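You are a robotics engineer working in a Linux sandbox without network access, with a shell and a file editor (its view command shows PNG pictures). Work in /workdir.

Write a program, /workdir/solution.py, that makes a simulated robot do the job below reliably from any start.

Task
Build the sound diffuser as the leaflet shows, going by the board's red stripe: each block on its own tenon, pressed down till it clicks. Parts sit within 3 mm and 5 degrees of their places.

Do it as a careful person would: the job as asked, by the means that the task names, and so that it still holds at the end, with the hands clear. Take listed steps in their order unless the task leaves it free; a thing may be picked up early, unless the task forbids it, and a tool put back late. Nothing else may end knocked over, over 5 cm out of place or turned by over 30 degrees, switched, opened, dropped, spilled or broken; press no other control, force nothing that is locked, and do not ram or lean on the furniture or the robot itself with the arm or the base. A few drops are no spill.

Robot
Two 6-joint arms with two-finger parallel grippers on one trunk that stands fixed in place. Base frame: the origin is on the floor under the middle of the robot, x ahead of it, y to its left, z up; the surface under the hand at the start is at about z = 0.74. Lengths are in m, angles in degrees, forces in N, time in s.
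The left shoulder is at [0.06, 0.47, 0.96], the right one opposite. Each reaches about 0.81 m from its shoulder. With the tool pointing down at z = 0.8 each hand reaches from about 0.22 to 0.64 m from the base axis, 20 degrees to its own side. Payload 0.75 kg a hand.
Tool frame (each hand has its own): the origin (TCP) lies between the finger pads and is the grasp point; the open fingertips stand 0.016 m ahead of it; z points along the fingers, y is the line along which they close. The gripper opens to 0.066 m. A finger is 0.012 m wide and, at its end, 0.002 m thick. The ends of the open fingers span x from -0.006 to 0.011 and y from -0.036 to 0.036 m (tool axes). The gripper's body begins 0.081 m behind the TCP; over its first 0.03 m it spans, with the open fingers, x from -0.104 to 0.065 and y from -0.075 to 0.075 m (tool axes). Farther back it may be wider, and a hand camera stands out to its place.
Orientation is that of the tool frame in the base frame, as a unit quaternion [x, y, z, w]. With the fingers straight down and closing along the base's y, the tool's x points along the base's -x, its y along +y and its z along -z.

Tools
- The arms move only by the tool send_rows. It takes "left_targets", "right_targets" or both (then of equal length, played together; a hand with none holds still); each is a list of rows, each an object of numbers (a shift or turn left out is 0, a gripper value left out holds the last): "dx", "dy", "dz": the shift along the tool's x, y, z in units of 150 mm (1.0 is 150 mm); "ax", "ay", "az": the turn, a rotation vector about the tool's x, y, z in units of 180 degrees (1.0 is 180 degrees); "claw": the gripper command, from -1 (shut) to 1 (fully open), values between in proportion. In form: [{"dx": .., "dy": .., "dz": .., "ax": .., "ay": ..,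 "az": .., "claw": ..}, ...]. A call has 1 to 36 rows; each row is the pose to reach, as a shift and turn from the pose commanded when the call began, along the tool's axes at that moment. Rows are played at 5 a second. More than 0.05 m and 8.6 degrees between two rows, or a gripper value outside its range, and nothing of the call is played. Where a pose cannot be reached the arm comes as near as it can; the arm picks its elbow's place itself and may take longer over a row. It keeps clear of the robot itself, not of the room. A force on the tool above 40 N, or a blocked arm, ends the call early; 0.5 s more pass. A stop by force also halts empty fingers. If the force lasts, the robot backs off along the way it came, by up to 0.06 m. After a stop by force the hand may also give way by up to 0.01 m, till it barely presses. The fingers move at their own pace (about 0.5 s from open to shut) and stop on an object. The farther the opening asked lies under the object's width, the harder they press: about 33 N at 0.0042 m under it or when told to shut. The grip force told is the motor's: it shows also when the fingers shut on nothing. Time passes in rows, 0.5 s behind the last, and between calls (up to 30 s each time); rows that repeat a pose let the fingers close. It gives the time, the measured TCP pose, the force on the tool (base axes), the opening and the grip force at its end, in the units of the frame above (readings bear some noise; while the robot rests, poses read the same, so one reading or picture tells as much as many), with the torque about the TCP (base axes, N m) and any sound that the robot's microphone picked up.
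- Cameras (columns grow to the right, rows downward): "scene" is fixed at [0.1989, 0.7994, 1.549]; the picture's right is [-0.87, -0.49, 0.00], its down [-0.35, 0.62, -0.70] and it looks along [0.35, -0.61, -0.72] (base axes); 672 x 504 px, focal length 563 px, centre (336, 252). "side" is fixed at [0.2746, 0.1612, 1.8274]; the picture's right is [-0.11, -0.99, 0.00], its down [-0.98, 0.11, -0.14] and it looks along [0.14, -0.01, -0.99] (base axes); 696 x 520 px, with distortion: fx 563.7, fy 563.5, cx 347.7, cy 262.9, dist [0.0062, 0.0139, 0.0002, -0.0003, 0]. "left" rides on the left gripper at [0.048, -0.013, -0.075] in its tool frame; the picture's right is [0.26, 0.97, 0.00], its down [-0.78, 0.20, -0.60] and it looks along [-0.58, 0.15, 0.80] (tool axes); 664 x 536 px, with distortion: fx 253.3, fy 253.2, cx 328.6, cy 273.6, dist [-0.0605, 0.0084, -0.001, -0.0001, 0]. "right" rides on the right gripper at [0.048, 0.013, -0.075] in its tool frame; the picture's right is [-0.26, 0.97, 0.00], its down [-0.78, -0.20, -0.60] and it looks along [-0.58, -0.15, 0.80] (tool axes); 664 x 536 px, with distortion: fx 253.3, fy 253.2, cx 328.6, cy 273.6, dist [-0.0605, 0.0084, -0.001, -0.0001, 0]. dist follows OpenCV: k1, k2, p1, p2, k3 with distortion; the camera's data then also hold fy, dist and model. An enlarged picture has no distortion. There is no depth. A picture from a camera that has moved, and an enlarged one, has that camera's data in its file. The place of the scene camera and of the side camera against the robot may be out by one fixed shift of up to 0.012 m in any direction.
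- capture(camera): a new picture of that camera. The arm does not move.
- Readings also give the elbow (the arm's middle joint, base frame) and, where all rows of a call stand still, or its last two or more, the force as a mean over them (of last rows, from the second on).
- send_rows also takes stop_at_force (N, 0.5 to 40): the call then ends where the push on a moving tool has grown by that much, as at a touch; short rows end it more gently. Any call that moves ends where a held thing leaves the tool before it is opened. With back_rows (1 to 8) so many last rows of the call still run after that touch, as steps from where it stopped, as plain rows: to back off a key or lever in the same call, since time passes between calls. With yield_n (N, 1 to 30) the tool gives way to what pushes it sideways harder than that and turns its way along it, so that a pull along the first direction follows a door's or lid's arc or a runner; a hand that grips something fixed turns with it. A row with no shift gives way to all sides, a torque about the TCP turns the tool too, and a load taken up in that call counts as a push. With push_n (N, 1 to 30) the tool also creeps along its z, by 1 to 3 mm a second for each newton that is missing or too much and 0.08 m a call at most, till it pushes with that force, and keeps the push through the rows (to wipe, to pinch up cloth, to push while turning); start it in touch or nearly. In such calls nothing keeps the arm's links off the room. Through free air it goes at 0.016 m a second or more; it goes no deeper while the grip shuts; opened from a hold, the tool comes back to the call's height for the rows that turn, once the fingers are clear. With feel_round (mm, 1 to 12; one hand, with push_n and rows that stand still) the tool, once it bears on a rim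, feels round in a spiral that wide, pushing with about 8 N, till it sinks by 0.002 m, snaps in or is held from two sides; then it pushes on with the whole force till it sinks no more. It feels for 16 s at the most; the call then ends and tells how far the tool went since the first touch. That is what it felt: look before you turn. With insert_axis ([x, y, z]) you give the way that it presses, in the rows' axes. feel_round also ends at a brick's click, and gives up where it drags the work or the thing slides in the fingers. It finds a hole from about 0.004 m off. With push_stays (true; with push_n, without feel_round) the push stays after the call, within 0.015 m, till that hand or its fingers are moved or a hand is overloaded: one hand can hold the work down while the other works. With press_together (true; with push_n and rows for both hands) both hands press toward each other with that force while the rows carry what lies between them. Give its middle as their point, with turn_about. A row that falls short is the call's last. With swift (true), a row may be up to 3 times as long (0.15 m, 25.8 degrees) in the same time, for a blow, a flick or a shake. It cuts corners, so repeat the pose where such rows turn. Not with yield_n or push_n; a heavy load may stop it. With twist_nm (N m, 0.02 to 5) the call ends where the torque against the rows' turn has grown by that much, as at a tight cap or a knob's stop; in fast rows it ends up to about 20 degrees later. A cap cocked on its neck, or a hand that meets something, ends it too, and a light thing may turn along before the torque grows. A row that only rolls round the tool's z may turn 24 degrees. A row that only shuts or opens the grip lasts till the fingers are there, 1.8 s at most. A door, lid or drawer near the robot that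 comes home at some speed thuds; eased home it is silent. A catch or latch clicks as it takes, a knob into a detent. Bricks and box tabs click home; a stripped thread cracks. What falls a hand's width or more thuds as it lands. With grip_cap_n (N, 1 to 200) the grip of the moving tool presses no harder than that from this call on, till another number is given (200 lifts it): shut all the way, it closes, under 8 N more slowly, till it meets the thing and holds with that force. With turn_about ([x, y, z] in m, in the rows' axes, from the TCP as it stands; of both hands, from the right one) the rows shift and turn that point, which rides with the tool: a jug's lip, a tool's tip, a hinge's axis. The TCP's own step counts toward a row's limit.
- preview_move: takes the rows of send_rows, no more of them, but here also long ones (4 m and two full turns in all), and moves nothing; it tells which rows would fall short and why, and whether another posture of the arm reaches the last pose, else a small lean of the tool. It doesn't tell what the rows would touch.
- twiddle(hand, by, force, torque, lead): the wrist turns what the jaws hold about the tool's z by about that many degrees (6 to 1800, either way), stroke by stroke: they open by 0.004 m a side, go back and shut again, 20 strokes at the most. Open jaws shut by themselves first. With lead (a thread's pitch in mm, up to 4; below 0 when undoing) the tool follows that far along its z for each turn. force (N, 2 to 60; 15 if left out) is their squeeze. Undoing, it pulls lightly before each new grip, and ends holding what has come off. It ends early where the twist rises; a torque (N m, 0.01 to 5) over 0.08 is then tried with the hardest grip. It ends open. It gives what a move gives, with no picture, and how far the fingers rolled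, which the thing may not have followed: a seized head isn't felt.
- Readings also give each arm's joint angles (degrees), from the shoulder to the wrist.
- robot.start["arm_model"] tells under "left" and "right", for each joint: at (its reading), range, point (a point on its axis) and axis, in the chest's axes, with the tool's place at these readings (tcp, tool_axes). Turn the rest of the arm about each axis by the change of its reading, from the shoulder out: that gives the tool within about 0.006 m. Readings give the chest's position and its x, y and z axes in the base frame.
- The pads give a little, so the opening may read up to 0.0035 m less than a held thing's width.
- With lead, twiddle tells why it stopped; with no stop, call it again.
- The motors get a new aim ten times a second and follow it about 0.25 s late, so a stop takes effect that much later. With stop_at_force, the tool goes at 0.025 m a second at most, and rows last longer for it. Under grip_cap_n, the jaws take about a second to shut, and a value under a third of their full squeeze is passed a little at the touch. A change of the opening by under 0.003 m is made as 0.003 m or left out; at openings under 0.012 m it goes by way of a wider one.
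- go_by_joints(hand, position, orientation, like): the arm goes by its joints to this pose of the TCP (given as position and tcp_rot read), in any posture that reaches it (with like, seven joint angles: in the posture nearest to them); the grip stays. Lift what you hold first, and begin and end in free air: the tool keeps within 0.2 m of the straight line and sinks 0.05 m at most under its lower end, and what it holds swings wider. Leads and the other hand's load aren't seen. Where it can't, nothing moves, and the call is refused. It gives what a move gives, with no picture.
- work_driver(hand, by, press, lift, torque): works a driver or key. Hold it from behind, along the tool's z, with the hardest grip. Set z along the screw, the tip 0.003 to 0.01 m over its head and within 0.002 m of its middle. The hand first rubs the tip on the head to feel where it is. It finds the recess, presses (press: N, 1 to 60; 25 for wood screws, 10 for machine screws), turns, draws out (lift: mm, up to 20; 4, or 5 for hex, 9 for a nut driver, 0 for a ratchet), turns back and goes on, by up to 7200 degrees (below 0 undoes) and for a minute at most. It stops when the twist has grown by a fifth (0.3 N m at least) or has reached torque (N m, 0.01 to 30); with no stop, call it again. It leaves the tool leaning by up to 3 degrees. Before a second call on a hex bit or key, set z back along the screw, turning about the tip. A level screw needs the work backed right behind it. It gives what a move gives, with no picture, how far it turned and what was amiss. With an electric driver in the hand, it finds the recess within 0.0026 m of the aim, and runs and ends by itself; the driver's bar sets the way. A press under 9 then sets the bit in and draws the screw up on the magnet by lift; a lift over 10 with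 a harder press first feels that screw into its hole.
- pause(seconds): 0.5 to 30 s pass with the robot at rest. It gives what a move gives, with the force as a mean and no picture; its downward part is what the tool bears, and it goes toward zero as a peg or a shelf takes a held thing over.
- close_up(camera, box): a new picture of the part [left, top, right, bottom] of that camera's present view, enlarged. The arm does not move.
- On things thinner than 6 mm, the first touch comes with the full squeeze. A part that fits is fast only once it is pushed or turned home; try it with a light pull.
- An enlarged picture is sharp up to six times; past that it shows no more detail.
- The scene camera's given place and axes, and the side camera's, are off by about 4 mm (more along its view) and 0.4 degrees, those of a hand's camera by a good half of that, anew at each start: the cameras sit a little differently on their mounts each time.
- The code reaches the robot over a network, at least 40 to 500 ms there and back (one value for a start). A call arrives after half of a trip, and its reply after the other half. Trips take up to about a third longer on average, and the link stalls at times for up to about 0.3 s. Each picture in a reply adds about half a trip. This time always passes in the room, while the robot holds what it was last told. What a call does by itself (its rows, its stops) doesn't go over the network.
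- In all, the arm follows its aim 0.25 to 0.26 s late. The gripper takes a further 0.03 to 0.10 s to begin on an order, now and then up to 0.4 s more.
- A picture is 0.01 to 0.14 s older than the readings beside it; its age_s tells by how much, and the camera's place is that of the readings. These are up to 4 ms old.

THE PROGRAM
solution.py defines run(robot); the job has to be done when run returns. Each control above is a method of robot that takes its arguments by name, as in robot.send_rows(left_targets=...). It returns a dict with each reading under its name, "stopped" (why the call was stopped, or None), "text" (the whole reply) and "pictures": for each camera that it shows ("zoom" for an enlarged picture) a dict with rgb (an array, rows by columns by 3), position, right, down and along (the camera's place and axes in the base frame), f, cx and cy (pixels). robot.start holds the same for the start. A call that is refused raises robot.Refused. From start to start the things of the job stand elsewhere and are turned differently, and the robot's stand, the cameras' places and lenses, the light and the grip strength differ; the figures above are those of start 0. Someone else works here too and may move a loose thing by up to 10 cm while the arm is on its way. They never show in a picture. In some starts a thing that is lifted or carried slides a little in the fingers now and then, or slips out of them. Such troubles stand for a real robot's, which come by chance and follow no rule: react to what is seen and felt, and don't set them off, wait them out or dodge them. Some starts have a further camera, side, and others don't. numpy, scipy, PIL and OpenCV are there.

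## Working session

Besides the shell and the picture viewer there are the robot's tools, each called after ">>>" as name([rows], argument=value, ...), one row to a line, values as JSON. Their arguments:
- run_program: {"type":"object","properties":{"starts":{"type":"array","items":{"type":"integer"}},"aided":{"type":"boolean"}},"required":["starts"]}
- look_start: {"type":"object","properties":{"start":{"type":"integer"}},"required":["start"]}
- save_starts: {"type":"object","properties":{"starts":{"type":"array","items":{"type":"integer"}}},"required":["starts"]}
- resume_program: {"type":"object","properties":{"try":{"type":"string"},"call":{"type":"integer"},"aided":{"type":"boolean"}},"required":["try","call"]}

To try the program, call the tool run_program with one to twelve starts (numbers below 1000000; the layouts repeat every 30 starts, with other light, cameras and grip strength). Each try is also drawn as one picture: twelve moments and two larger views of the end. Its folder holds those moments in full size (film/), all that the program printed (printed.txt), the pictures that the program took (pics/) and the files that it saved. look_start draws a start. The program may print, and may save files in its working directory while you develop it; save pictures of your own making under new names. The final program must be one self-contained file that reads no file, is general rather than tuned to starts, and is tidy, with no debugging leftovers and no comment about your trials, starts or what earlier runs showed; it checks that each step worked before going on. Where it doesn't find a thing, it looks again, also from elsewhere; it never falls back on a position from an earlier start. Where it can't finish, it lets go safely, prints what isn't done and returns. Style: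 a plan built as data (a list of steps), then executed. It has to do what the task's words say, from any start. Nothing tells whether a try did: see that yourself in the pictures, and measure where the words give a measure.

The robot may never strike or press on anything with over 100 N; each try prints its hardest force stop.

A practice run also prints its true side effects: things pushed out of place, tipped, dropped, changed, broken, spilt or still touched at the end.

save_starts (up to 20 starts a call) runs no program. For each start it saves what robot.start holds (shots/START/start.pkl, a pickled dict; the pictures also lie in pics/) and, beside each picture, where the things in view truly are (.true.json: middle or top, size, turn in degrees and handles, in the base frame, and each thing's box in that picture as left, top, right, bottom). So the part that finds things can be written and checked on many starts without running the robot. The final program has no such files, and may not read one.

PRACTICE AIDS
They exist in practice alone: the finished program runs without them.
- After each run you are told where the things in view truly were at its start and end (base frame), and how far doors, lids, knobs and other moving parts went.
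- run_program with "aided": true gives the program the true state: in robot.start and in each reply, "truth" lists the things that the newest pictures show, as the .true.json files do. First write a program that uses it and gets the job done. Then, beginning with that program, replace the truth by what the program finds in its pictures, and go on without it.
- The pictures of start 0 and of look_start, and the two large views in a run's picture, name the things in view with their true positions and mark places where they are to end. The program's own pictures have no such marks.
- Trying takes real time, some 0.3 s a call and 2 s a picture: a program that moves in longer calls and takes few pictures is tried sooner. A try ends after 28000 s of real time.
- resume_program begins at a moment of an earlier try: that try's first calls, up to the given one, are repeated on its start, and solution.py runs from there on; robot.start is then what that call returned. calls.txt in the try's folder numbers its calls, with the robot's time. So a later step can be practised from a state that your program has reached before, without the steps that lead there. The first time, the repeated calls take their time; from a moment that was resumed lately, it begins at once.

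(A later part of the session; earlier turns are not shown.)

>>> run_program(starts=[74,84,85,86,87,88,89,90,91,92,97,123])

```text
start 74: the program ran to its end; ended at 1063 s after 831 calls; force stops 0; side effects: none; picture: runs/034_start74/film.png
truly, at the start (base frame, m): diffuser board middle [0.541, 0.231, 0.756], turned -95.0 degrees; low block middle [0.463, 0.585, 0.756], turned -95.0 degrees; low block middle [0.47, 0.027, 0.756], turned -90.0 degrees; low block middle [0.457, 0.51, 0.756], turned -95.0 degrees; low block middle [0.338, -0.081, 0.752], turned 5.0 degrees; low block middle [0.451, 0.44, 0.756], turned -95.0 degrees; short block middle [0.453, -0.116, 0.761], turned 87.0 degrees; short block middle [0.529, 0.578, 0.768], turned -95.0 degrees; short block middle [0.537, 0.025, 0.768], turned -90.0 degrees; short block middle [0.524, 0.508, 0.768], turned -95.0 degrees; medium block middle [0.537, -0.044, 0.78], turned -90.0 degrees; medium block middle [0.518, 0.436, 0.78], turned -95.0 degrees; medium block middle [0.537, -0.117, 0.78], turned -90.0 degrees; medium block middle [0.596, 0.573, 0.78], turned -95.0 degrees; medium block middle [0.604, 0.025, 0.78], turned -90.0 degrees; tall block middle [0.59, 0.503, 0.792], turned -95.0 degrees
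truly, at the end (base frame, m): diffuser board middle [0.367, 0.221, 0.756], turned -95.0 degrees; low block middle [0.441, 0.141, 0.774], turned -95.0 degrees; low block middle [0.299, 0.227, 0.774], turned 176.0 degrees; low block middle [0.416, 0.292, 0.774], turned -95.0 degrees; low block middle [0.333, 0.187, 0.774], turned -5.0 degrees; low block middle [0.376, 0.258, 0.774], turned 176.0 degrees; short block middle [0.379, 0.295, 0.786], turned 85.0 degrees; short block middle [0.447, 0.215, 0.786], turned -94.0 degrees; short block middle [0.302, 0.264, 0.786], turned -94.0 degrees; short block middle [0.404, 0.144, 0.786], turned -95.0 degrees; medium block middle [0.37, 0.184, 0.798], turned -4.0 degrees; medium block middle [0.452, 0.289, 0.798], turned -94.0 degrees; medium block middle [0.339, 0.261, 0.798], turned -6.0 degrees; medium block middle [0.41, 0.218, 0.798], turned -94.0 degrees; medium block middle [0.293, 0.153, 0.798], turned 85.0 degrees; tall block middle [0.413, 0.255, 0.81], turned -95.0 degrees
All blocks are fitted and have clicked.

start 84: the program ran to its end; ended at 1103 s after 869 calls; force stops 0; side effects: none; picture: runs/034_start84/film.png
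truly, at the start (base frame, m): diffuser board middle [0.545, 0.233, 0.756], turned -88.0 degrees; low block middle [0.459, 0.586, 0.756], turned -90.0 degrees; low block middle [0.47, 0.027, 0.756], turned -90.0 degrees; low block middle [0.459, 0.511, 0.756], turned -90.0 degrees; low block middle [0.466, -0.068, 0.756], turned 90.0 degrees; low block middle [0.458, 0.44, 0.756], turned -90.0 degrees; short block middle [0.332, -0.125, 0.757], turned -64.0 degrees; short block middle [0.526, 0.584, 0.768], turned -90.0 degrees; short block middle [0.537, 0.025, 0.768], turned -90.0 degrees; short block middle [0.526, 0.513, 0.768], turned -90.0 degrees; medium block middle [0.537, -0.044, 0.78], turned -90.0 degrees; medium block middle [0.525, 0.441, 0.78], turned -90.0 degrees; medium block middle [0.537, -0.117, 0.78], turned -90.0 degrees; medium block middle [0.593, 0.584, 0.78], turned -90.0 degrees; medium block middle [0.604, 0.025, 0.78], turned -90.0 degrees; tall block middle [0.593, 0.513, 0.792], turned -90.0 degrees
truly, at the end (base frame, m): diffuser board middle [0.349, 0.234, 0.756], turned -87.0 degrees; low block middle [0.432, 0.163, 0.774], turned -87.0 degrees; low block middle [0.319, 0.195, 0.774], turned -87.0 degrees; low block middle [0.388, 0.31, 0.774], turned -87.0 degrees; low block middle [0.281, 0.231, 0.774], turned 93.0 degrees; low block middle [0.353, 0.271, 0.774], turned -87.0 degrees; short block middle [0.351, 0.308, 0.786], turned 3.0 degrees; short block middle [0.429, 0.237, 0.786], turned -88.0 degrees; short block middle [0.279, 0.268, 0.786], turned 93.0 degrees; short block middle [0.395, 0.162, 0.786], turned -88.0 degrees; medium block middle [0.316, 0.269, 0.798], turned -87.0 degrees; medium block middle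 [0.425, 0.311, 0.798], turned -87.0 degrees; medium block middle [0.356, 0.197, 0.798], turned 3.0 degrees; medium block middle [0.392, 0.236, 0.798], turned -178.0 degrees; medium block middle [0.284, 0.157, 0.798], turned 93.0 degrees; tall block middle [0.39, 0.273, 0.81], turned -87.0 degrees
All blocks are fitted and have clicked.

start 85: the program ran to its end; ended at 1125 s after 837 calls; force stops 0; side effects: none; picture: runs/034_start85/film.png
truly, at the start (base frame, m): diffuser board middle [0.52, 0.121, 0.756], turned -178.0 degrees; low block middle [0.453, 0.455, 0.756], turned -89.0 degrees; low block middle [0.47, -0.073, 0.756], turned -90.0 degrees; low block middle [0.454, 0.38, 0.756], turned -89.0 degrees; low block middle [0.47, -0.145, 0.756], turned -90.0 degrees; low block middle [0.455, 0.309, 0.756], turned -89.0 degrees; short block middle [0.309, -0.177, 0.757], turned 76.0 degrees; short block middle [0.52, 0.455, 0.768], turned -89.0 degrees; short block middle [0.537, -0.075, 0.768], turned -90.0 degrees; short block middle [0.521, 0.384, 0.768], turned -89.0 degrees; medium block middle [0.537, -0.144, 0.78], turned -90.0 degrees; medium block middle [0.522, 0.311, 0.78], turned -89.0 degrees; medium block middle [0.537, -0.217, 0.78], turned -90.0 degrees; medium block middle [0.587, 0.455, 0.78], turned -89.0 degrees; medium block middle [0.604, -0.075, 0.78], turned -90.0 degrees; tall block middle [0.588, 0.385, 0.792], turned -89.0 degrees
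truly, at the end (base frame, m): diffuser board middle [0.319, 0.126, 0.756], turned -176.0 degrees; low block middle [0.251, 0.04, 0.774], turned -176.0 degrees; low block middle [0.28, 0.154, 0.774], turned -86.0 degrees; low block middle [0.396, 0.088, 0.774], turned -176.0 degrees; low block middle [0.314, 0.193, 0.774], turned 5.0 degrees; low block middle [0.356, 0.122, 0.774], turned -176.0 degrees; short block middle [0.393, 0.125, 0.786], turned 94.0 degrees; short block middle [0.325, 0.046, 0.786], turned -176.0 degrees; short block middle [0.35, 0.196, 0.786], turned -175.0 degrees; short block middle [0.248, 0.077, 0.786], turned -176.0 degrees; medium block middle [0.282, 0.117, 0.798], turned -85.0 degrees; medium block middle [0.399, 0.052, 0.798], turned -175.0 degrees; medium block middle [0.353, 0.159, 0.798], turned 4.0 degrees; medium block middle [0.322, 0.083, 0.798], turned -176.0 degrees; medium block middle [0.24, 0.188, 0.798], turned 94.0 degrees; tall block middle [0.288, 0.043, 0.81], turned -85.0 degrees
draw the board into reach: the board is not where it was
All blocks are fitted and have clicked.

start 86: the program ran to its end; ended at 1133 s after 856 calls; force stops 0; side effects: none; picture: runs/034_start86/film.png
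truly, at the start (base frame, m): diffuser board middle [0.507, 0.22, 0.756], turned -81.0 degrees; low block middle [0.44, 0.57, 0.756], turned -89.0 degrees; low block middle [0.47, 0.027, 0.756], turned -90.0 degrees; low block middle [0.442, 0.495, 0.756], turned -89.0 degrees; low block middle [0.452, -0.046, 0.756], turned 170.0 degrees; low block middle [0.443, 0.424, 0.756], turned -89.0 degrees; short block middle [0.371, -0.072, 0.757], turned -93.0 degrees; short block middle [0.507, 0.57, 0.768], turned -89.0 degrees; short block middle [0.537, 0.025, 0.768], turned -90.0 degrees; short block middle [0.509, 0.499, 0.768], turned -89.0 degrees; medium block middle [0.537, -0.044, 0.78], turned -90.0 degrees; medium block middle [0.51, 0.427, 0.78], turned -89.0 degrees; medium block middle [0.537, -0.117, 0.78], turned -90.0 degrees; medium block middle [0.574, 0.571, 0.78], turned -89.0 degrees; medium block middle [0.604, 0.025, 0.78], turned -90.0 degrees; tall block middle [0.576, 0.501, 0.792], turned -89.0 degrees
truly, at the end (base frame, m): diffuser board middle [0.362, 0.228, 0.756], turned -81.0 degrees; low block middle [0.452, 0.167, 0.774], turned -81.0 degrees; low block middle [0.337, 0.186, 0.774], turned 98.0 degrees; low block middle [0.393, 0.308, 0.774], turned -81.0 degrees; low block middle [0.295, 0.217, 0.774], turned -171.0 degrees; low block middle [0.362, 0.265, 0.774], turned -81.0 degrees; short block middle [0.356, 0.302, 0.786], turned 99.0 degrees; short block middle [0.441, 0.24, 0.786], turned -81.0 degrees; short block middle [0.289, 0.254, 0.786], turned 99.0 degrees; short block middle [0.416, 0.161, 0.786], turned -81.0 degrees; medium block middle [0.326, 0.26, 0.798], turned -81.0 degrees; medium block middle [0.43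, 0.313, 0.798], turned -82.0 degrees; medium block middle [0.374, 0.192, 0.798], turned 9.0 degrees; medium block middle [0.404, 0.234, 0.798], turned -171.0 degrees; medium block middle [0.306, 0.144, 0.798], turned 99.0 degrees; tall block middle [0.447, 0.204, 0.81], turned -171.0 degrees
All blocks are fitted and have clicked.

start 87: the program ran to its end; ended at 1127 s after 848 calls; force stops 0; side effects: none; picture: runs/034_start87/film.png
truly, at the start (base frame, m): diffuser board middle [0.534, 0.212, 0.756], turned -90.0 degrees; low block middle [0.441, 0.561, 0.756], turned -83.0 degrees; low block middle [0.47, 0.027, 0.756], turned -90.0 degrees; low block middle [0.45, 0.487, 0.756], turned -83.0 degrees; low block middle [0.353, -0.071, 0.752], turned 179.0 degrees; low block middle [0.458, 0.416, 0.756], turned -83.0 degrees; short block middle [0.258, -0.062, 0.757], turned -174.0 degrees; short block middle [0.508, 0.567, 0.768], turned -83.0 degrees; short block middle [0.537, 0.025, 0.768], turned -90.0 degrees; short block middle [0.516, 0.497, 0.768], turned -83.0 degrees; medium block middle [0.537, -0.044, 0.78], turned -90.0 degrees; medium block middle [0.524, 0.425, 0.78], turned -83.0 degrees; medium block middle [0.537, -0.117, 0.78], turned -90.0 degrees; medium block middle [0.575, 0.575, 0.78], turned -83.0 degrees; medium block middle [0.604, 0.025, 0.78], turned -90.0 degrees; tall block middle [0.583, 0.505, 0.792], turned -83.0 degrees
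truly, at the end (base frame, m): diffuser board middle [0.361, 0.231, 0.756], turned -90.0 degrees; low block middle [0.44, 0.157, 0.774], turned -90.0 degrees; low block middle [0.293, 0.231, 0.774], turned 180.0 degrees; low block middle [0.404, 0.305, 0.774], turned -90.0 degrees; low block middle [0.329, 0.194, 0.774], turned -90.0 degrees; low block middle [0.367, 0.268, 0.774], turned 180.0 degrees; short block middle [0.441, 0.231, 0.786], turned 90.0 degrees; short block middle [0.367, 0.305, 0.786], turned -90.0 degrees; short block middle [0.293, 0.268, 0.786], turned -90.0 degrees; short block middle [0.403, 0.157, 0.786], turned -180.0 degrees; medium block middle [0.33, 0.268, 0.798], turned -90.0 degrees; medium block middle [0.441, 0.305, 0.798], turned -91.0 degrees; medium block middle [0.366, 0.194, 0.798], turned 0.0 degrees; medium block middle [0.404, 0.231, 0.798], turned -90.0 degrees; medium block middle [0.292, 0.157, 0.798], turned 90.0 degrees; tall block middle [0.44, 0.194, 0.81], turned -90.0 degrees
All blocks are fitted and have clicked.

start 88: the program ran to its end; ended at 1234 s after 947 calls; force stops 0; side effects: none; picture: runs/034_start88/film.png
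truly, at the start (base frame, m): diffuser board middle [0.572, 0.132, 0.756], turned -77.0 degrees; low block middle [0.44, 0.476, 0.756], turned -85.0 degrees; low block middle [0.47, -0.073, 0.756], turned -90.0 degrees; low block middle [0.447, 0.401, 0.756], turned -85.0 degrees; low block middle [0.447, -0.162, 0.756], turned -169.0 degrees; low block middle [0.453, 0.33, 0.756], turned -85.0 degrees; short block middle [0.297, -0.154, 0.757], turned 135.0 degrees; short block middle [0.507, 0.481, 0.768], turned -85.0 degrees; short block middle [0.537, -0.075, 0.768], turned -90.0 degrees; short block middle [0.513, 0.41, 0.768], turned -85.0 degrees; medium block middle [0.537, -0.144, 0.78], turned -90.0 degrees; medium block middle [0.52, 0.338, 0.78], turned -85.0 degrees; medium block middle [0.537, -0.217, 0.78], turned -90.0 degrees; medium block middle [0.573, 0.486, 0.78], turned -85.0 degrees; medium block middle [0.604, -0.075, 0.78], turned -90.0 degrees; tall block middle [0.58, 0.416, 0.792], turned -85.0 degrees
truly, at the end (base frame, m): diffuser board middle [0.344, 0.133, 0.756], turned -76.0 degrees; low block middle [0.439, 0.08, 0.774], turned -166.0 degrees; low block middle [0.278, 0.117, 0.774], turned -76.0 degrees; low block middle [0.368, 0.215, 0.774], turned -76.0 degrees; low block middle [0.322, 0.09, 0.774], turned -167.0 degrees; low block middle [0.341, 0.171, 0.774], turned -76.0 degrees; short block middle [0.332, 0.207, 0.786], turned 104.0 degrees; short block middle [0.421, 0.152, 0.786], turned -166.0 degrees; short block middle [0.269, 0.153, 0.786], turned -76.0 degrees; short block middle [0.403, 0.072, 0.786], turned -76.0 degrees; medium block middle [0.358, 0.099, 0.798], turned 14.0 degrees; medium block middle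 [0.404, 0.224, 0.798], turned -76.0 degrees; medium block middle [0.305, 0.162, 0.798], turned -76.0 degrees; medium block middle [0.385, 0.143, 0.798], turned -167.0 degrees; medium block middle [0.295, 0.045, 0.798], turned 104.0 degrees; tall block middle [0.43, 0.116, 0.81], turned -76.0 degrees
fit the cream block in row 2, column 1: the cream block is not where it was
fit the orange block in row 5, column 5: stopped in row 4 (left hand): the held thing left the tool; the commanded pose is now the measured one
fit the black block in row 3, column 5: stopped in row 4 (left hand): the held thing left the tool; the commanded pose is now the measured one
All blocks are fitted and have clicked.

start 89: the program ran to its end; ended at 1453 s after 864 calls; force stops 0; side effects: none; picture: runs/034_start89/film.png
truly, at the start (base frame, m): diffuser board middle [0.587, 0.126, 0.756], turned -96.0 degrees; low block middle [0.45, 0.469, 0.756], turned -85.0 degrees; low block middle [0.47, -0.073, 0.756], turned -90.0 degrees; low block middle [0.457, 0.394, 0.756], turned -85.0 degrees; low block middle [0.354, -0.216, 0.752], turned 65.0 degrees; low block middle [0.463, 0.324, 0.756], turned -85.0 degrees; short block middle [0.47, -0.217, 0.768], turned -90.0 degrees; short block middle [0.517, 0.473, 0.768], turned -85.0 degrees; short block middle [0.537, -0.075, 0.768], turned -90.0 degrees; short block middle [0.523, 0.403, 0.768], turned -85.0 degrees; medium block middle [0.537, -0.144, 0.78], turned -90.0 degrees; medium block middle [0.529, 0.331, 0.78], turned -85.0 degrees; medium block middle [0.537, -0.217, 0.78], turned -90.0 degrees; medium block middle [0.584, 0.479, 0.78], turned -85.0 degrees; medium block middle [0.604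, -0.075, 0.78], turned -90.0 degrees; tall block middle [0.59, 0.409, 0.792], turned -85.0 degrees
truly, at the end (base frame, m): diffuser board middle [0.317, 0.157, 0.756], turned -95.0 degrees; low block middle [0.39, 0.075, 0.774], turned -95.0 degrees; low block middle [0.249, 0.163, 0.774], turned 175.0 degrees; low block middle [0.367, 0.226, 0.774], turned -95.0 degrees; low block middle [0.283, 0.123, 0.774], turned -5.0 degrees; low block middle [0.326, 0.193, 0.774], turned 174.0 degrees; short block middle [0.33, 0.23, 0.786], turned -5.0 degrees; short block middle [0.397, 0.149, 0.786], turned -95.0 degrees; short block middle [0.253, 0.2, 0.786], turned -95.0 degrees; short block middle [0.353, 0.079, 0.786], turned -96.0 degrees; medium block middle [0.29, 0.196, 0.798], turned -95.0 degrees; medium block middle [0.404, 0.223, 0.798], turned -95.0 degrees; medium block middle [0.32, 0.119, 0.798], turned -5.0 degrees; medium block middle [0.36, 0.153, 0.798], turned 175.0 degrees; medium block middle [0.243, 0.089, 0.798], turned -5.0 degrees; tall block middle [0.393, 0.112, 0.81], turned 175.0 degrees
All blocks are fitted and have clicked.

start 90: the program ran to its end; ended at 1419 s after 927 calls; force stops 0; side effects: none; picture: runs/034_start90/film.png
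truly, at the start (base frame, m): diffuser board middle [0.535, 0.196, 0.756], turned -94.0 degrees; low block middle [0.462, 0.524, 0.756], turned -88.0 degrees; low block middle [0.47, -0.023, 0.756], turned -90.0 degrees; low block middle [0.465, 0.449, 0.756], turned -88.0 degrees; low block middle [0.353, -0.107, 0.752], turned -79.0 degrees; low block middle [0.468, 0.378, 0.756], turned -88.0 degrees; short block middle [0.455, -0.182, 0.761], turned 48.0 degrees; short block middle [0.529, 0.525, 0.768], turned -88.0 degrees; short block middle [0.537, -0.025, 0.768], turned -90.0 degrees; short block middle [0.532, 0.454, 0.768], turned -88.0 degrees; medium block middle [0.537, -0.094, 0.78], turned -90.0 degrees; medium block middle [0.535, 0.382, 0.78], turned -88.0 degrees; medium block middle [0.537, -0.167, 0.78], turned -90.0 degrees; medium block middle [0.596, 0.528, 0.78], turned -88.0 degrees; medium block middle [0.604, -0.025, 0.78], turned -90.0 degrees; tall block middle [0.599, 0.458, 0.792], turned -88.0 degrees
truly, at the end (base frame, m): diffuser board middle [0.33, 0.214, 0.756], turned -94.0 degrees; low block middle [0.405, 0.135, 0.774], turned -94.0 degrees; low block middle [0.262, 0.219, 0.774], turned -94.0 degrees; low block middle [0.378, 0.285, 0.774], turned -94.0 degrees; low block middle [0.297, 0.179, 0.774], turned -94.0 degrees; low block middle [0.339, 0.251, 0.774], turned 176.0 degrees; short block middle [0.341, 0.288, 0.786], turned -3.0 degrees; short block middle [0.41, 0.209, 0.786], turned -94.0 degrees; short block middle [0.265, 0.256, 0.786], turned -4.0 degrees; short block middle [0.368, 0.137, 0.786], turned -94.0 degrees; medium block middle [0.334, 0.177, 0.798], turned -4.0 degrees; medium block middle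 [0.415, 0.283, 0.798], turned -94.0 degrees; medium block middle [0.302, 0.253, 0.798], turned -4.0 degrees; medium block middle [0.373, 0.211, 0.798], turned -4.0 degrees; medium block middle [0.258, 0.145, 0.798], turned -4.0 degrees; tall block middle [0.408, 0.172, 0.81], turned 176.0 degrees
fit the orange block in row 5, column 5: stopped in row 4 (right hand): the held thing left the tool; the commanded pose is now the measured one
fit the black block in row 2, column 2: stopped in row 4 (left hand): the held thing left the tool; the commanded pose is now the measured one
All blocks are fitted and have clicked.

start 91: the program ran to its end; ended at 1439 s after 981 calls; force stops 0; side effects: none; picture: runs/034_start91/film.png
truly, at the start (base frame, m): diffuser board middle [0.502, 0.136, 0.756], turned 179.0 degrees; low block middle [0.461, 0.479, 0.756], turned -89.0 degrees; low block middle [0.47, -0.073, 0.756], turned -90.0 degrees; low block middle [0.461, 0.405, 0.756], turned -89.0 degrees; low block middle [0.337, -0.173, 0.752], turned 173.0 degrees; low block middle [0.462, 0.333, 0.756], turned -89.0 degrees; short block middle [0.381, -0.258, 0.757], turned -92.0 degrees; short block middle [0.528, 0.479, 0.768], turned -89.0 degrees; short block middle [0.537, -0.075, 0.768], turned -90.0 degrees; short block middle [0.528, 0.408, 0.768], turned -89.0 degrees; medium block middle [0.537, -0.144, 0.78], turned -90.0 degrees; medium block middle [0.529, 0.336, 0.78], turned -89.0 degrees; medium block middle [0.537, -0.217, 0.78], turned -90.0 degrees; medium block middle [0.595, 0.479, 0.78], turned -89.0 degrees; medium block middle [0.604, -0.075, 0.78], turned -90.0 degrees; tall block middle [0.595, 0.409, 0.792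], turned -89.0 degrees
truly, at the end (base frame, m): diffuser board middle [0.302, 0.177, 0.756], turned 179.0 degrees; low block middle [0.226, 0.099, 0.774], turned 88.0 degrees; low block middle [0.303, 0.245, 0.774], turned -1.0 degrees; low block middle [0.338, 0.17, 0.774], turned -91.0 degrees; low block middle [0.265, 0.209, 0.774], turned 89.0 degrees; low block middle [0.374, 0.132, 0.774], turned 179.0 degrees; short block middle [0.375, 0.169, 0.786], turned -2.0 degrees; short block middle [0.3, 0.097, 0.786], turned 178.0 degrees; short block middle [0.34, 0.244, 0.786], turned -1.0 degrees; short block middle [0.227, 0.136, 0.786], turned 89.0 degrees; medium block middle [0.339, 0.207, 0.798], turned -2.0 degrees; medium block middle [0.374, 0.095, 0.798], turned 178.0 degrees; medium block middle [0.264, 0.172, 0.798], turned -91.0 degrees; medium block middle [0.3, 0.134, 0.798], turned 89.0 degrees; medium block middle [0.229, 0.247, 0.798], turned 90.0 degrees; tall block middle [0.263, 0.098, 0.81], turned 89.0 degrees
fit the cream block in row 2, column 1: the cream block is not where it was
fit the teal block in row 3, column 1: the teal block has shifted in the fingers
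fit the teal block in row 3, column 1: stopped in row 4 (left hand): the held thing left the tool; the commanded pose is now the measured one
fit the black block in row 2, column 2: stopped in row 4 (left hand): the held thing left the tool; the commanded pose is now the measured one
fit the black block in row 5, column 1: stopped in row 4 (right hand): the held thing left the tool; the commanded pose is now the measured one
All blocks are fitted and have clicked.

start 92: the program ran to its end; ended at 1402 s after 965 calls; force stops 0; side effects: none; picture: runs/034_start92/film.png
truly, at the start (base frame, m): diffuser board middle [0.568, 0.128, 0.756], turned 92.0 degrees; low block middle [0.456, 0.494, 0.756], turned -94.0 degrees; low block middle [0.47, -0.073, 0.756], turned -90.0 degrees; low block middle [0.451, 0.42, 0.756], turned -94.0 degrees; low block middle [0.342, -0.135, 0.752], turned -29.0 degrees; low block middle [0.445, 0.349, 0.756], turned -94.0 degrees; short block middle [0.397, -0.24, 0.757], turned 71.0 degrees; short block middle [0.523, 0.488, 0.768], turned -94.0 degrees; short block middle [0.537, -0.075, 0.768], turned -90.0 degrees; short block middle [0.518, 0.417, 0.768], turned -94.0 degrees; medium block middle [0.537, -0.144, 0.78], turned -90.0 degrees; medium block middle [0.512, 0.345, 0.78], turned -94.0 degrees; medium block middle [0.537, -0.217, 0.78], turned -90.0 degrees; medium block middle [0.59, 0.482, 0.78], turned -94.0 degrees; medium block middle [0.604, -0.075, 0.78], turned -90.0 degrees; tall block middle [0.585, 0.412, 0.792], turned -94.0 degrees
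truly, at the end (base frame, m): diffuser board middle [0.318, 0.168, 0.756], turned 94.0 degrees; low block middle [0.234, 0.237, 0.774], turned -176.0 degrees; low block middle [0.386, 0.173, 0.774], turned -176.0 degrees; low block middle [0.28, 0.091, 0.774], turned -176.0 degrees; low block middle [0.347, 0.207, 0.774], turned -87.0 degrees; low block middle [0.315, 0.131, 0.774], turned -86.0 degrees; short block middle [0.317, 0.094, 0.786], turned -86.0 degrees; short block middle [0.239, 0.163, 0.786], turned -176.0 degrees; short block middle [0.389, 0.136, 0.786], turned -86.0 degrees; short block middle [0.271, 0.239, 0.786], turned -88.0 degrees; medium block middle [0.352, 0.133, 0.798], turned -86.0 degrees; medium block middle [0.243, 0.089, 0.798], turned -176.0 degrees; medium block middle [0.31, 0.205, 0.798], turned -86.0 degrees; medium block middle [0.276, 0.165, 0.798], turned -85.0 degrees; medium block middle [0.381, 0.246, 0.798], turned 93.0 degrees; tall block middle [0.236, 0.2, 0.81], turned -86.0 degrees
fit the black block in row 5, column 1: the block does not go down into its place
All blocks are fitted and have clicked.

start 97: the program ran to its end; ended at 1256 s after 870 calls; force stops 0; side effects: none; picture: runs/034_start97/film.png
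truly, at the start (base frame, m): diffuser board middle [0.561, 0.319, 0.756], turned -84.0 degrees; low block middle [0.447, 0.687, 0.756], turned -93.0 degrees; low block middle [0.47, 0.127, 0.756], turned -90.0 degrees; low block middle [0.443, 0.612, 0.756], turned -93.0 degrees; low block middle [0.388, 0.028, 0.752], turned 143.0 degrees; low block middle [0.44, 0.541, 0.756], turned -93.0 degrees; short block middle [0.329, 0.043, 0.757], turned -93.0 degrees; short block middle [0.514, 0.682, 0.768], turned -93.0 degrees; short block middle [0.537, 0.125, 0.768], turned -90.0 degrees; short block middle [0.51, 0.611, 0.768], turned -93.0 degrees; medium block middle [0.537, 0.056, 0.78], turned -90.0 degrees; medium block middle [0.507, 0.539, 0.78], turned -93.0 degrees; medium block middle [0.537, -0.017, 0.78], turned -90.0 degrees; medium block middle [0.581, 0.679, 0.78], turned -93.0 degrees; medium block middle [0.604, 0.125, 0.78], turned -90.0 degrees; tall block middle [0.577, 0.608, 0.792], turned -93.0 degrees
truly, at the end (base frame, m): diffuser board middle [0.322, 0.289, 0.756], turned -85.0 degrees; low block middle [0.254, 0.283, 0.774], turned 95.0 degrees; low block middle [0.325, 0.326, 0.774], turned -175.0 degrees; low block middle [0.408, 0.222, 0.774], turned -85.0 degrees; low block middle [0.294, 0.249, 0.774], turned -174.0 degrees; low block middle [0.359, 0.366, 0.774], turned -85.0 degrees; short block middle [0.251, 0.32, 0.786], turned 95.0 degrees; short block middle [0.371, 0.219, 0.786], turned -175.0 degrees; short block middle [0.322, 0.363, 0.786], turned -175.0 degrees; short block middle [0.402, 0.296, 0.786], turned -85.0 degrees; medium block middle [0.331, 0.252, 0.798], turned -84.0 degrees; medium block middle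 [0.396, 0.369, 0.798], turned -85.0 degrees; medium block middle [0.288, 0.323, 0.798], turned -86.0 degrees; medium block middle [0.365, 0.292, 0.798], turned -85.0 degrees; medium block middle [0.261, 0.209, 0.798], turned 94.0 degrees; tall block middle [0.362, 0.329, 0.81], turned -85.0 degrees
fit the teal block in row 5, column 2: the block has not gone onto its tenon
All blocks are fitted and have clicked.

start 123: the program ran to its end; ended at 1124 s after 852 calls; force stops 0; side effects: none; picture: runs/034_start123/film.png
truly, at the start (base frame, m): diffuser board middle [0.561, 0.236, 0.756], turned 106.0 degrees; low block middle [0.451, 0.585, 0.756], turned -91.0 degrees; low block middle [0.457, 0.017, 0.756], turned -90.0 degrees; low block middle [0.449, 0.51, 0.756], turned -91.0 degrees; low block middle [0.383, -0.113, 0.752], turned 155.0 degrees; low block middle [0.448, 0.439, 0.756], turned -91.0 degrees; short block middle [0.458, -0.128, 0.768], turned -90.0 degrees; short block middle [0.517, 0.582, 0.768], turned -91.0 degrees; short block middle [0.524, 0.015, 0.768], turned -90.0 degrees; short block middle [0.516, 0.511, 0.768], turned -91.0 degrees; medium block middle [0.524, -0.054, 0.78], turned -90.0 degrees; medium block middle [0.515, 0.439, 0.78], turned -91.0 degrees; medium block middle [0.525, -0.127, 0.78], turned -90.0 degrees; medium block middle [0.584, 0.58, 0.78], turned -91.0 degrees; medium block middle [0.591, 0.016, 0.78], turned -90.0 degrees; tall block middle [0.583, 0.51, 0.792], turned -91.0 degrees
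truly, at the end (base frame, m): diffuser board middle [0.367, 0.223, 0.756], turned 108.0 degrees; low block middle [0.268, 0.269, 0.774], turned -162.0 degrees; low block middle [0.385, 0.268, 0.774], turned -72.0 degrees; low block middle [0.349, 0.139, 0.774], turned -162.0 degrees; low block middle [0.432, 0.244, 0.774], turned -162.0 degrees; low block middle [0.373, 0.186, 0.774], turned -71.0 degrees; short block middle [0.384, 0.151, 0.786], turned -72.0 degrees; short block middle [0.291, 0.198, 0.786], turned -162.0 degrees; short block middle [0.443, 0.209, 0.786], turned 107.0 degrees; short block middle [0.304, 0.28, 0.786], turned -73.0 degrees; medium block middle [0.35, 0.256, 0.798], turned -71.0 degrees; medium block middle [0.314, 0.128, 0.798], turned -162.0 degrees; medium block middle [0.408, 0.197, 0.798], turned -73.0 degrees; medium block middle [0.326, 0.21, 0.798], turned -73.0 degrees; medium block middle [0.409, 0.314, 0.798], turned 17.0 degrees; tall block middle [0.338, 0.174, 0.81], turned -162.0 degrees
fit the cream block in row 5, column 3: the cream block is not where it was
fit the black block in row 5, column 1: stopped in row 4 (right hand): the held thing left the tool; the commanded pose is now the measured one
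All blocks are fitted and have clicked.
```

View /workdir/runs/034_start91/film.png

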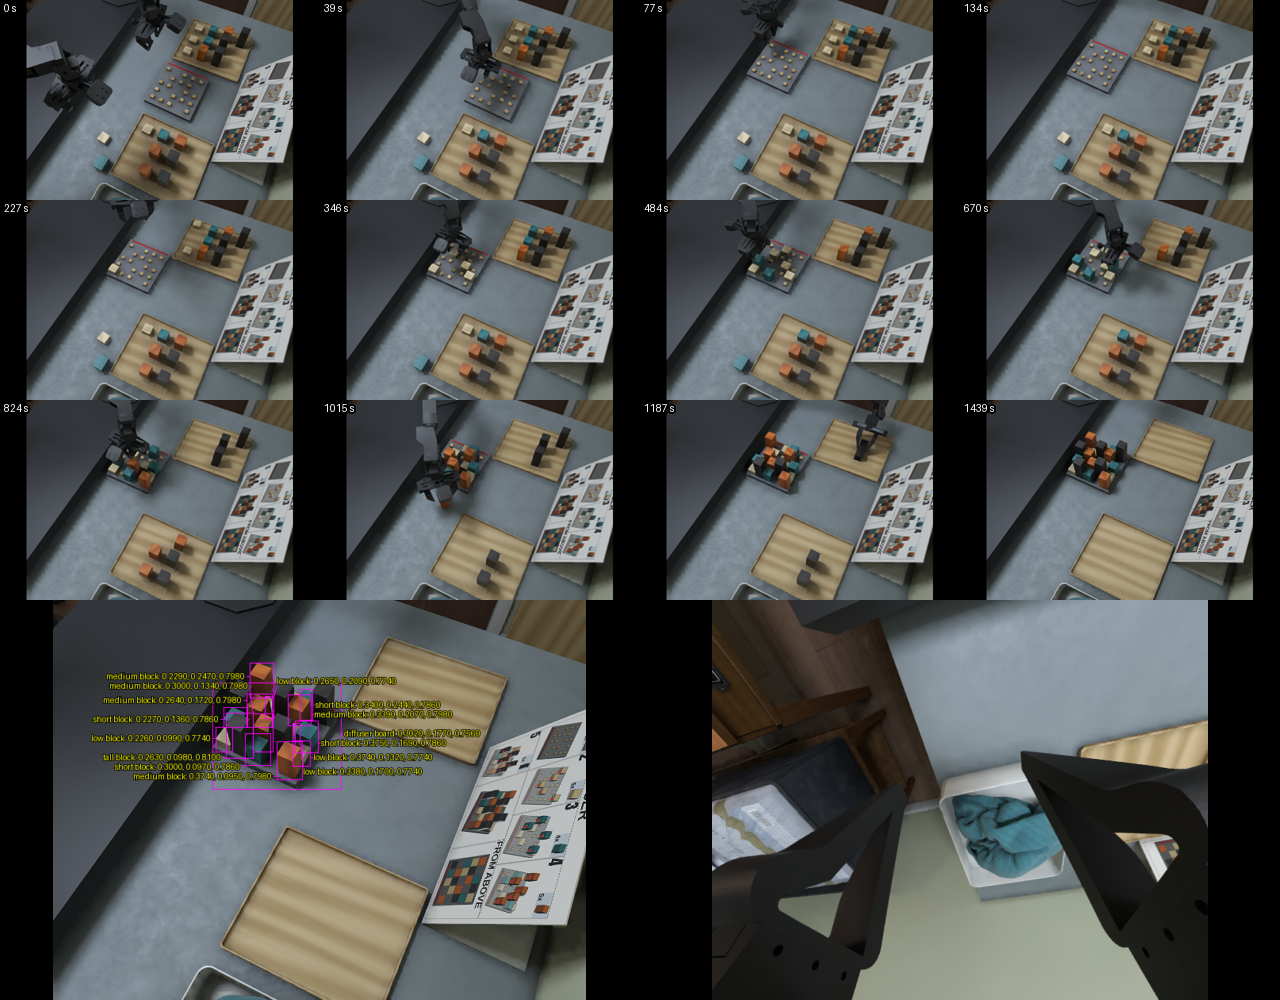

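```bash
cd /workdir && grep -B22 '!! seat_block' runs/034_start97/log.txt | cut -c1-190 | grep -v "follow_b\|gauge"; echo; grep -B75 '!! seat_block' runs/034_start92/log.txt | cut -c1-170 | grep -v "follow_b\|gauge" | tail -36
```

```text
    pass_edge -> [[253.8, 321.7, 806.9] y95.4 t175.2] 
   pass_edge(left, (4, 1), [[0.0, 0.0, 0.0] y0.0 t0.0], 0.011, False) #387 t583
     sight_seat -> ([[253.9, 321.7, 807.0] y95.3 t175.2], [ -0.99   1.14 -18.81   0.1    0.1    0.07]) 
    move l [[253.9, 321.7, 822.0] y95.3 t175.2] off[1.3, -0.3, -0.5, 0.0, -0.0, -0.0] F[2.0, -2.0, 7.0] w33.9 #389
    move l [[253.4, 321.8, 813.0] y95.3 t175.2] off[2.8, -1.1, 4.1, -0.1, -0.5, -0.1] F[2.0, 3.0, 24.0] w33.9 #390
    bear 9 F [0.0, 0.0, 18.0] z 817.0
    bear 9 F [-1.0, -1.0, 19.0] z 817.0
    move l [[253.9, 321.7, 830.0] y95.3 t175.2] off[1.4, -0.7, 0.9, 0.0, -0.3, 0.1] F[-3.0, 1.0, -12.0] w33.9 #393
     sight_seat -> ([[253.7, 321.5, 807.0] y95.3 t175.2], [ -1.93   1.58 -24.15   0.16   0.37  -0.02]) 
    move l [[253.2, 321.6, 822.0] y95.3 t175.2] off[2.7, 1.5, 3.5, 0.2, -0.6, -0.3] F[2.0, 4.0, 21.0] w33.9 #395
    move l [[252.3, 321.0, 813.0] y95.3 t175.2] off[3.0, 5.3, 1.8, 0.9, -0.4, -0.3] F[6.0, 9.0, 22.0] w33.9 #396
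    bear 9 F [1.0, 1.0, 16.0] z 814.6
    bear 9 F [-1.0, -1.0, 17.0] z 814.5
    pass_edge -> [[253.7, 321.5, 807.0] y95.3 t175.2] 
   move l [[253.7, 321.5, 807.0] y95.3 t175.2] off[1.9, 2.8, 3.6, 0.5, -0.3, -0.6] F[-1.0, 8.0, 22.0] w33.9 #399
    sight_seat -> ([[255.1, 311.3, 795.8] y94.7 t168.1], [ -1.32  -8.27 -13.69   6.78   1.21   0.07]) 
   !! seat_block the block has not gone onto its tenon

    move l [[397.7, 98.0, 860.4] y93.2 t168.3] off[0.1, -3.1, 3.9, -0.6, -0.1, 0.2] F[6.0, -7.0, 15.0] w34.0 #877
    bear 9 F [7.0, -7.0, 17.0] z 864.5
    bear 9 F [6.0, -6.0, 15.0] z 864.5
    move l [[398.4, 95.4, 877.4] y93.2 t168.3] off[1.0, -0.6, 0.8, 0.0, 0.1, -0.0] F[-2.0, 2.0, -10.0] w34.0 #880
     sight_seat -> ([[398.2, 95.4, 854.7] y93.2 t168.3], [ -1.17   0.23 -23.84  -0.01  -0.08   0.02]) 
    move l [[397.7, 95.1, 869.7] y93.2 t168.3] off[1.1, -0.6, -0.1, -0.0, 0.0, 0.2] F[3.0, -3.0, 4.0] w34.0 #882
    move l [[397.5, 94.9, 860.7] y93.2 t168.3] off[1.6, -1.4, 3.7, -0.4, -0.2, -0.1] F[0.0, -0.0, 11.0] w34.0 #883
    bear 9 F [2.0, -2.0, 14.0] z 864.4
    bear 9 F [1.0, -2.0, 15.0] z 864.4
    move l [[398.2, 95.4, 877.7] y93.2 t168.3] off[2.1, -0.6, -0.4, -0.0, -0.2, 0.1] F[-2.0, 2.0, -10.0] w34.0 #886
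     sight_seat -> ([[398.3, 95.4, 854.6] y93.2 t168.3], [ -2.33   0.06 -22.77  -0.02   0.16  -0.11]) 
    move l [[399.0, 96.4, 869.6] y93.2 t168.3] off[0.1, -1.4, 1.6, -0.2, -0.3, 0.2] F[3.0, -4.0, 6.0] w34.0 #888
    move l [[399.2, 96.6, 860.6] y93.2 t168.3] off[-0.0, -2.0, 3.9, -0.4, -0.3, 0.2] F[4.0, -5.0, 11.0] w34.0 #889
    bear 9 F [6.0, -6.0, 16.0] z 864.4
    bear 9 F [7.0, -5.0, 16.0] z 864.4
    move l [[398.3, 95.4, 877.6] y93.2 t168.3] off[1.0, -0.3, -0.5, 0.1, 0.1, -0.1] F[-1.0, 2.0, -11.0] w34.0 #892
     sight_seat -> ([[398.2, 95.4, 854.8] y93.2 t168.3], [ -1.2   -0.03 -22.5    0.    -0.08   0.11]) 
    move l [[396.2, 96.4, 869.8] y93.2 t168.3] off[0.8, -1.1, 1.7, -0.2, -0.2, -0.1] F[8.0, -6.0, 2.0] w34.0 #894
    move l [[396.1, 96.4, 860.8] y93.2 t168.3] off[0.7, -1.2, 3.6, -0.2, -0.2, -0.1] F[0.0, 0.0, 10.0] w34.0 #895
    bear 9 F [1.0, -1.0, 15.0] z 864.5
    bear 9 F [6.0, -6.0, 16.0] z 864.5
    move l [[398.2, 95.4, 877.8] y93.2 t168.3] off[-0.1, 0.1, 0.8, -0.1, -0.2, -0.5] F[-3.0, 2.0, -10.0] w34.0 #898
     sight_seat -> ([[398.6, 95.3, 854.5] y93.2 t168.2], [ -0.37  -0.5  -24.31   0.     0.3    0.44]) 
    move l [[397.8, 99.3, 869.5] y93.2 t168.2] off[-0.5, -2.6, 1.7, -0.3, 0.0, -0.2] F[4.0, -6.0, 7.0] w34.0 #900
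    move l [[398.2, 99.9, 860.5] y93.2 t168.2] off[0.5, -3.7, 3.5, -0.7, -0.3, -0.0] F[8.0, -10.0, 13.0] w34.0 #901
    bear 9 F [6.0, -6.0, 16.0] z 864.3
    bear 9 F [6.0, -7.0, 16.0] z 864.2
    move l [[398.6, 95.3, 877.5] y93.2 t168.2] off[0.0, 0.5, -0.6, -0.1, -0.1, -0.1] F[-1.0, 2.0, -10.0] w34.0 #904
     sight_seat -> ([[398.3, 95.5, 854.4] y93.2 t168.2], [ -0.69  -0.77 -22.62   0.04   0.06   0.14]) 
    move l [[398.3, 94.2, 869.4] y93.2 t168.2] off[0.7, 0.7, -0.2, -0.0, -0.1, -0.0] F[2.0, -2.0, 6.0] w34.0 #906
    move l [[398.1, 93.3, 860.4] y93.2 t168.2] off[1.1, 0.9, 3.8, -0.3, -0.3, 0.0] F[1.0, 1.0, 12.0] w34.0 #907
    bear 9 F [2.0, -1.0, 14.0] z 864.3
    bear 9 F [2.0, -0.0, 15.0] z 864.3
    move l [[398.3, 95.5, 877.4] y93.2 t168.2] off[1.0, -0.2, 1.9, -0.1, -0.3, -0.1] F[-2.0, 2.0, -10.0] w34.0 #910
    !! pass_edge the block does not go down into its place
   !! seat_block the block does not go down into its place
```

```bash
cd /workdir && for s in 88 91 123; do grep -B7 -A22 '!! pick' runs/034_start$s/log.txt | grep "pick(\|find_blocks -> (<" | cut -c1-170; echo; done; grep -B8 -A10 '!! draw_board' runs/034_start85/log.txt | cut -c1-170;  grep -B16 '!! put_down the' runs/034_start91/log.txt | cut -c1-170
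```

```text
  pick(<cream [0.441, 0.403, 0.756] tilt0 m0.83 e2.3>, <G left skew0 cost0.3>) #126 t182
     find_blocks -> (<cream [0.424, 0.457, 0.754] tilt0 m0.63 e0.0>) 
  pick(<cream [0.424, 0.457, 0.756] tilt0 m0.63 e0.8>, <G left skew0 cost0.0>) #138 t200
     find_blocks -> (<orange [0.32, -0.046, 0.776] tilt0 m0.98 e0.0>) 
     find_blocks -> (<black [0.632, 0.493, 0.79] tilt0 m0.57 e0.0>) 
  pick(<black [0.632, 0.493, 0.792] tilt0 m0.57 e1.0>, <G left skew-20 cost2.2>) #769 t1010

  pick(<cream [0.468, 0.403, 0.756] tilt0 m0.78 e2.4>, <G left skew0 cost0.1>) #127 t206
     find_blocks -> (<cream [0.451, 0.497, 0.755] tilt0 m0.79 e0.0>) 
  pick(<cream [0.468, 0.334, 0.756] tilt0 m0.70 e1.5>, <G left skew0 cost0.1>) #139 t227
     find_blocks -> (<teal [0.294, -0.025, 0.757] tilt90 m0.55 e0.0>) 
     find_blocks -> (<black [0.602, 0.399, 0.76] tilt90 m0.59 e0.0>) 
  pick(<black [0.672, 0.478, 0.792] tilt0 m0.98 e1.0>, <G left skew0 cost1.2>) #759 t1119
     find_blocks -> (<black [0.605, -0.215, 0.791] tilt1 m0.81 e0.0>) 

  pick(<cream [0.3, -0.01, 0.752] tilt0 m0.82 e2.6>, <G left skew0 cost0.1>) #206 t284
     find_blocks -> (<cream [0.304, -0.076, 0.752] tilt0 m0.68 e0.0>) 
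     find_blocks -> (<black [0.596, -0.127, 0.79] tilt0 m0.96 e0.0>) 

  check_board() #20 t30
   move l [[496.1, 149.4, 1006.3] y142.2 t175.0] off[-1.2, -1.2, -1.2, 0.2, 0.1, -0.3] F[-24.0, 17.0, -11.0] w66.0 #21
    follow_board -> <Fit [[515.8, 117.6, 762.2] y-177.5 t0.3] sup0.80 seen1409> 
     find_blocks -> (<black [0.584, 0.317, 0.789] tilt0 m0.89 e0.0>) 
    note_blocks -> v22 cream5 teal4 orange5 black3 
   plan_drag -> [-0.2, 0.0, 0.0] 
   plan_pull -> ((2, 4), [[74.0, 3.0, 19.5] y-90.0 t180.0], 0.032) 
  move l [[442.0, 111.3, 831.5] y92.5 t180.0] off[0.2, 2.5, -0.7, 0.3, 0.2, 0.0] F[5.0, -4.0, 6.0] w66.0 #23
  !! draw_board the board is not where it was
 recover() #25 t38
  move l [[441.8, 113.8, 859.4] y92.4 t179.6] off[0.3, 0.3, -0.3, 0.1, -0.1, -0.0] F[-3.0, 1.0, -8.0] w31.9 #26
  check_board() #26 t39
   move l [[442.0, 114.0, 859.1] y92.4 t179.6] off[0.4, 0.0, 0.3, 0.0, -0.1, -0.0] F[-6.0, 4.0, -2.0] w31.9 #27
   move l [[496.4, 150.0, 1006.3] y142.3 t175.0] off[0.7, -0.0, -0.7, 0.3, 0.2, -0.2] F[-25.0, 18.0, -10.0] w66.0 #29
    follow_board -> <Fit [[419.2, 103.2, 761.7] y-174.4 t0.6] sup0.75 seen1069> 
     find_blocks -> () 
    note_blocks -> v30 cream5 teal4 orange5 black3 
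  draw_board() #30 t44
   check_board() #30 t44
   move r [[343.0, -176.2, 765.0] y120.2 t166.6] off[2.8, 1.1, 4.2, 0.5, -0.7, -0.1] F[-6.0, -8.0, 11.0] w34.0 #350
   move r [[343.0, -176.2, 799.0] y120.2 t166.6] off[-0.2, 0.3, -0.9, -0.0, 0.1, 0.0] F[0.0, 0.0, -8.0] w64.7 #352
   plan_move -> (<G right skew0 cost3.7>, [[260.0, -30.0, 764.0] y-30.0 t0.0]) 
  pick(<teal [0.34, -0.17, 0.758] tilt90 m0.84 e0.5>, <G right skew0 cost3.7>) #352 t525
   move r [[342.9, -176.0, 811.3] y120.2 t166.6] off[-0.6, -0.3, -1.2, 0.0, 0.1, 0.1] F[-2.0, -2.0, -9.0] w64.7 #353
   move r [[316.3, -129.0, 827.6] y120.0 t135.0] off[-0.3, 0.8, -0.4, 0.7, 0.3, 0.3] F[-4.0, -14.0, 3.0] w64.7 #354
     find_blocks -> () 
    note_blocks -> v356 cream0 teal2 orange5 black5 
   move r [[332.0, -157.8, 801.6] y121.3 t136.3] off[-0.1, 0.3, -1.4, 0.2, 0.3, 0.0] F[6.0, 14.0, -7.0] w64.7 #357
   move r [[331.7, -158.1, 767.4] y121.2 t136.2] off[-0.3, -0.0, -1.4, 0.4, 0.4, -0.1] F[-4.0, -11.0, 6.0] w56.8 #360
   move r [[332.1, -155.9, 805.8] y120.8 t136.7] off[-1.8, 0.4, -1.0, 0.3, 0.4, -0.1] F[4.0, 12.0, -9.0] w33.7 #362
   pick -> True 
  put_down(right, [[260.0, -30.0, 764.0] y-30.0 t0.0]) #362 t539
   move r [[270.2, -35.9, 818.5] y150.0 t135.0] off[1.4, -1.2, -0.4, -0.1, -0.3, 0.1] F[11.0, 13.0, -7.0] w33.7 #363
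   move r [[270.2, -35.9, 804.8] y150.0 t135.0] off[1.1, 0.2, -0.4, 0.2, -0.4, -0.1] F[-6.0, -8.0, 4.0] w33.7 #364
    gauge -> [[-3.7, 0.4, 18.7] y-179.8 t133.7] before0.00 sup0.81 fits1 
   !! put_down the teal block has shifted in the fingers
```

```bash
cd /workdir && cat runs/*/printed.txt | grep -v "^Not done\|^All" | sed 's/^[^:]*: //; s/cream\|teal\|orange\|black/X/; s/row [0-9]*/row N/; s/[0-9.]* N/F N/' | cut -c1-110 | sort | uniq -c | sort -rn; ls runs | wc -l; grep -h "gauge -> " runs/03[234]*/log.txt | sed 's/.*before\([0-9.]*\) sup\([0-9.]*\).*/\1 \2/' | python3 -c "
import sys,numpy as np
a=np.array([l.split() for l in sys.stdin],float).max(1); print(len(a),np.percentile(a,[0,.1,1,5,50]))"
```

```text
     92 INJECTED drop
     76 the X block is not where it was
     28 no X block is in sight
     27 no X block can be brought within reach
     25 stopped in rowF N (left hand): the held thing left the tool; the commanded pose is now the measured one
     11 the fingers did not close on the X block's flanks
     10 the block does not go down into its place
     10 a block that has fallen on the board cannot be taken off
      9 stopped in rowF N (right hand): the held thing left the tool; the commanded pose is now the measured one
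      5 the board is not where it was
      5 []
      2 the held thing left the tool; the commanded pose is now the measured one
      2 the block has not gone onto its tenon
      2 the block cannot be lined up with its tenon
      2 dropped at 7
      2 dropped at 14
      2 dropped at 11
      1 the block did not click
      1 the X block has shifted in the fingers
      1 the X block came down on something
      1 stopped in rowF N (right hand): the force on the tool passed its limit at 40 N (the readings are from after th
      1 stopped in rowF N (left hand): the force on the tool passed its limit at 53 N (the readings are from after the
      1 stopped in rowF N (left hand): the force on the tool passed its limit at 47 N (the readings are from after the
      1 dropped at 4
      1 dropped at 2
      1 dropped at 16
      1 dropped at 12
      1 [('fit the X block in rowF N, column 1', <function _fit_block at 0x7fe577a88180>, (2, 0))]
      1 [('fit the X block in rowF N, column 1', <function _fit_block at 0x7f9e73d04180>, (4, 0))]
81
3533 [0.45    0.54532 0.62    0.67    0.79   ]
```

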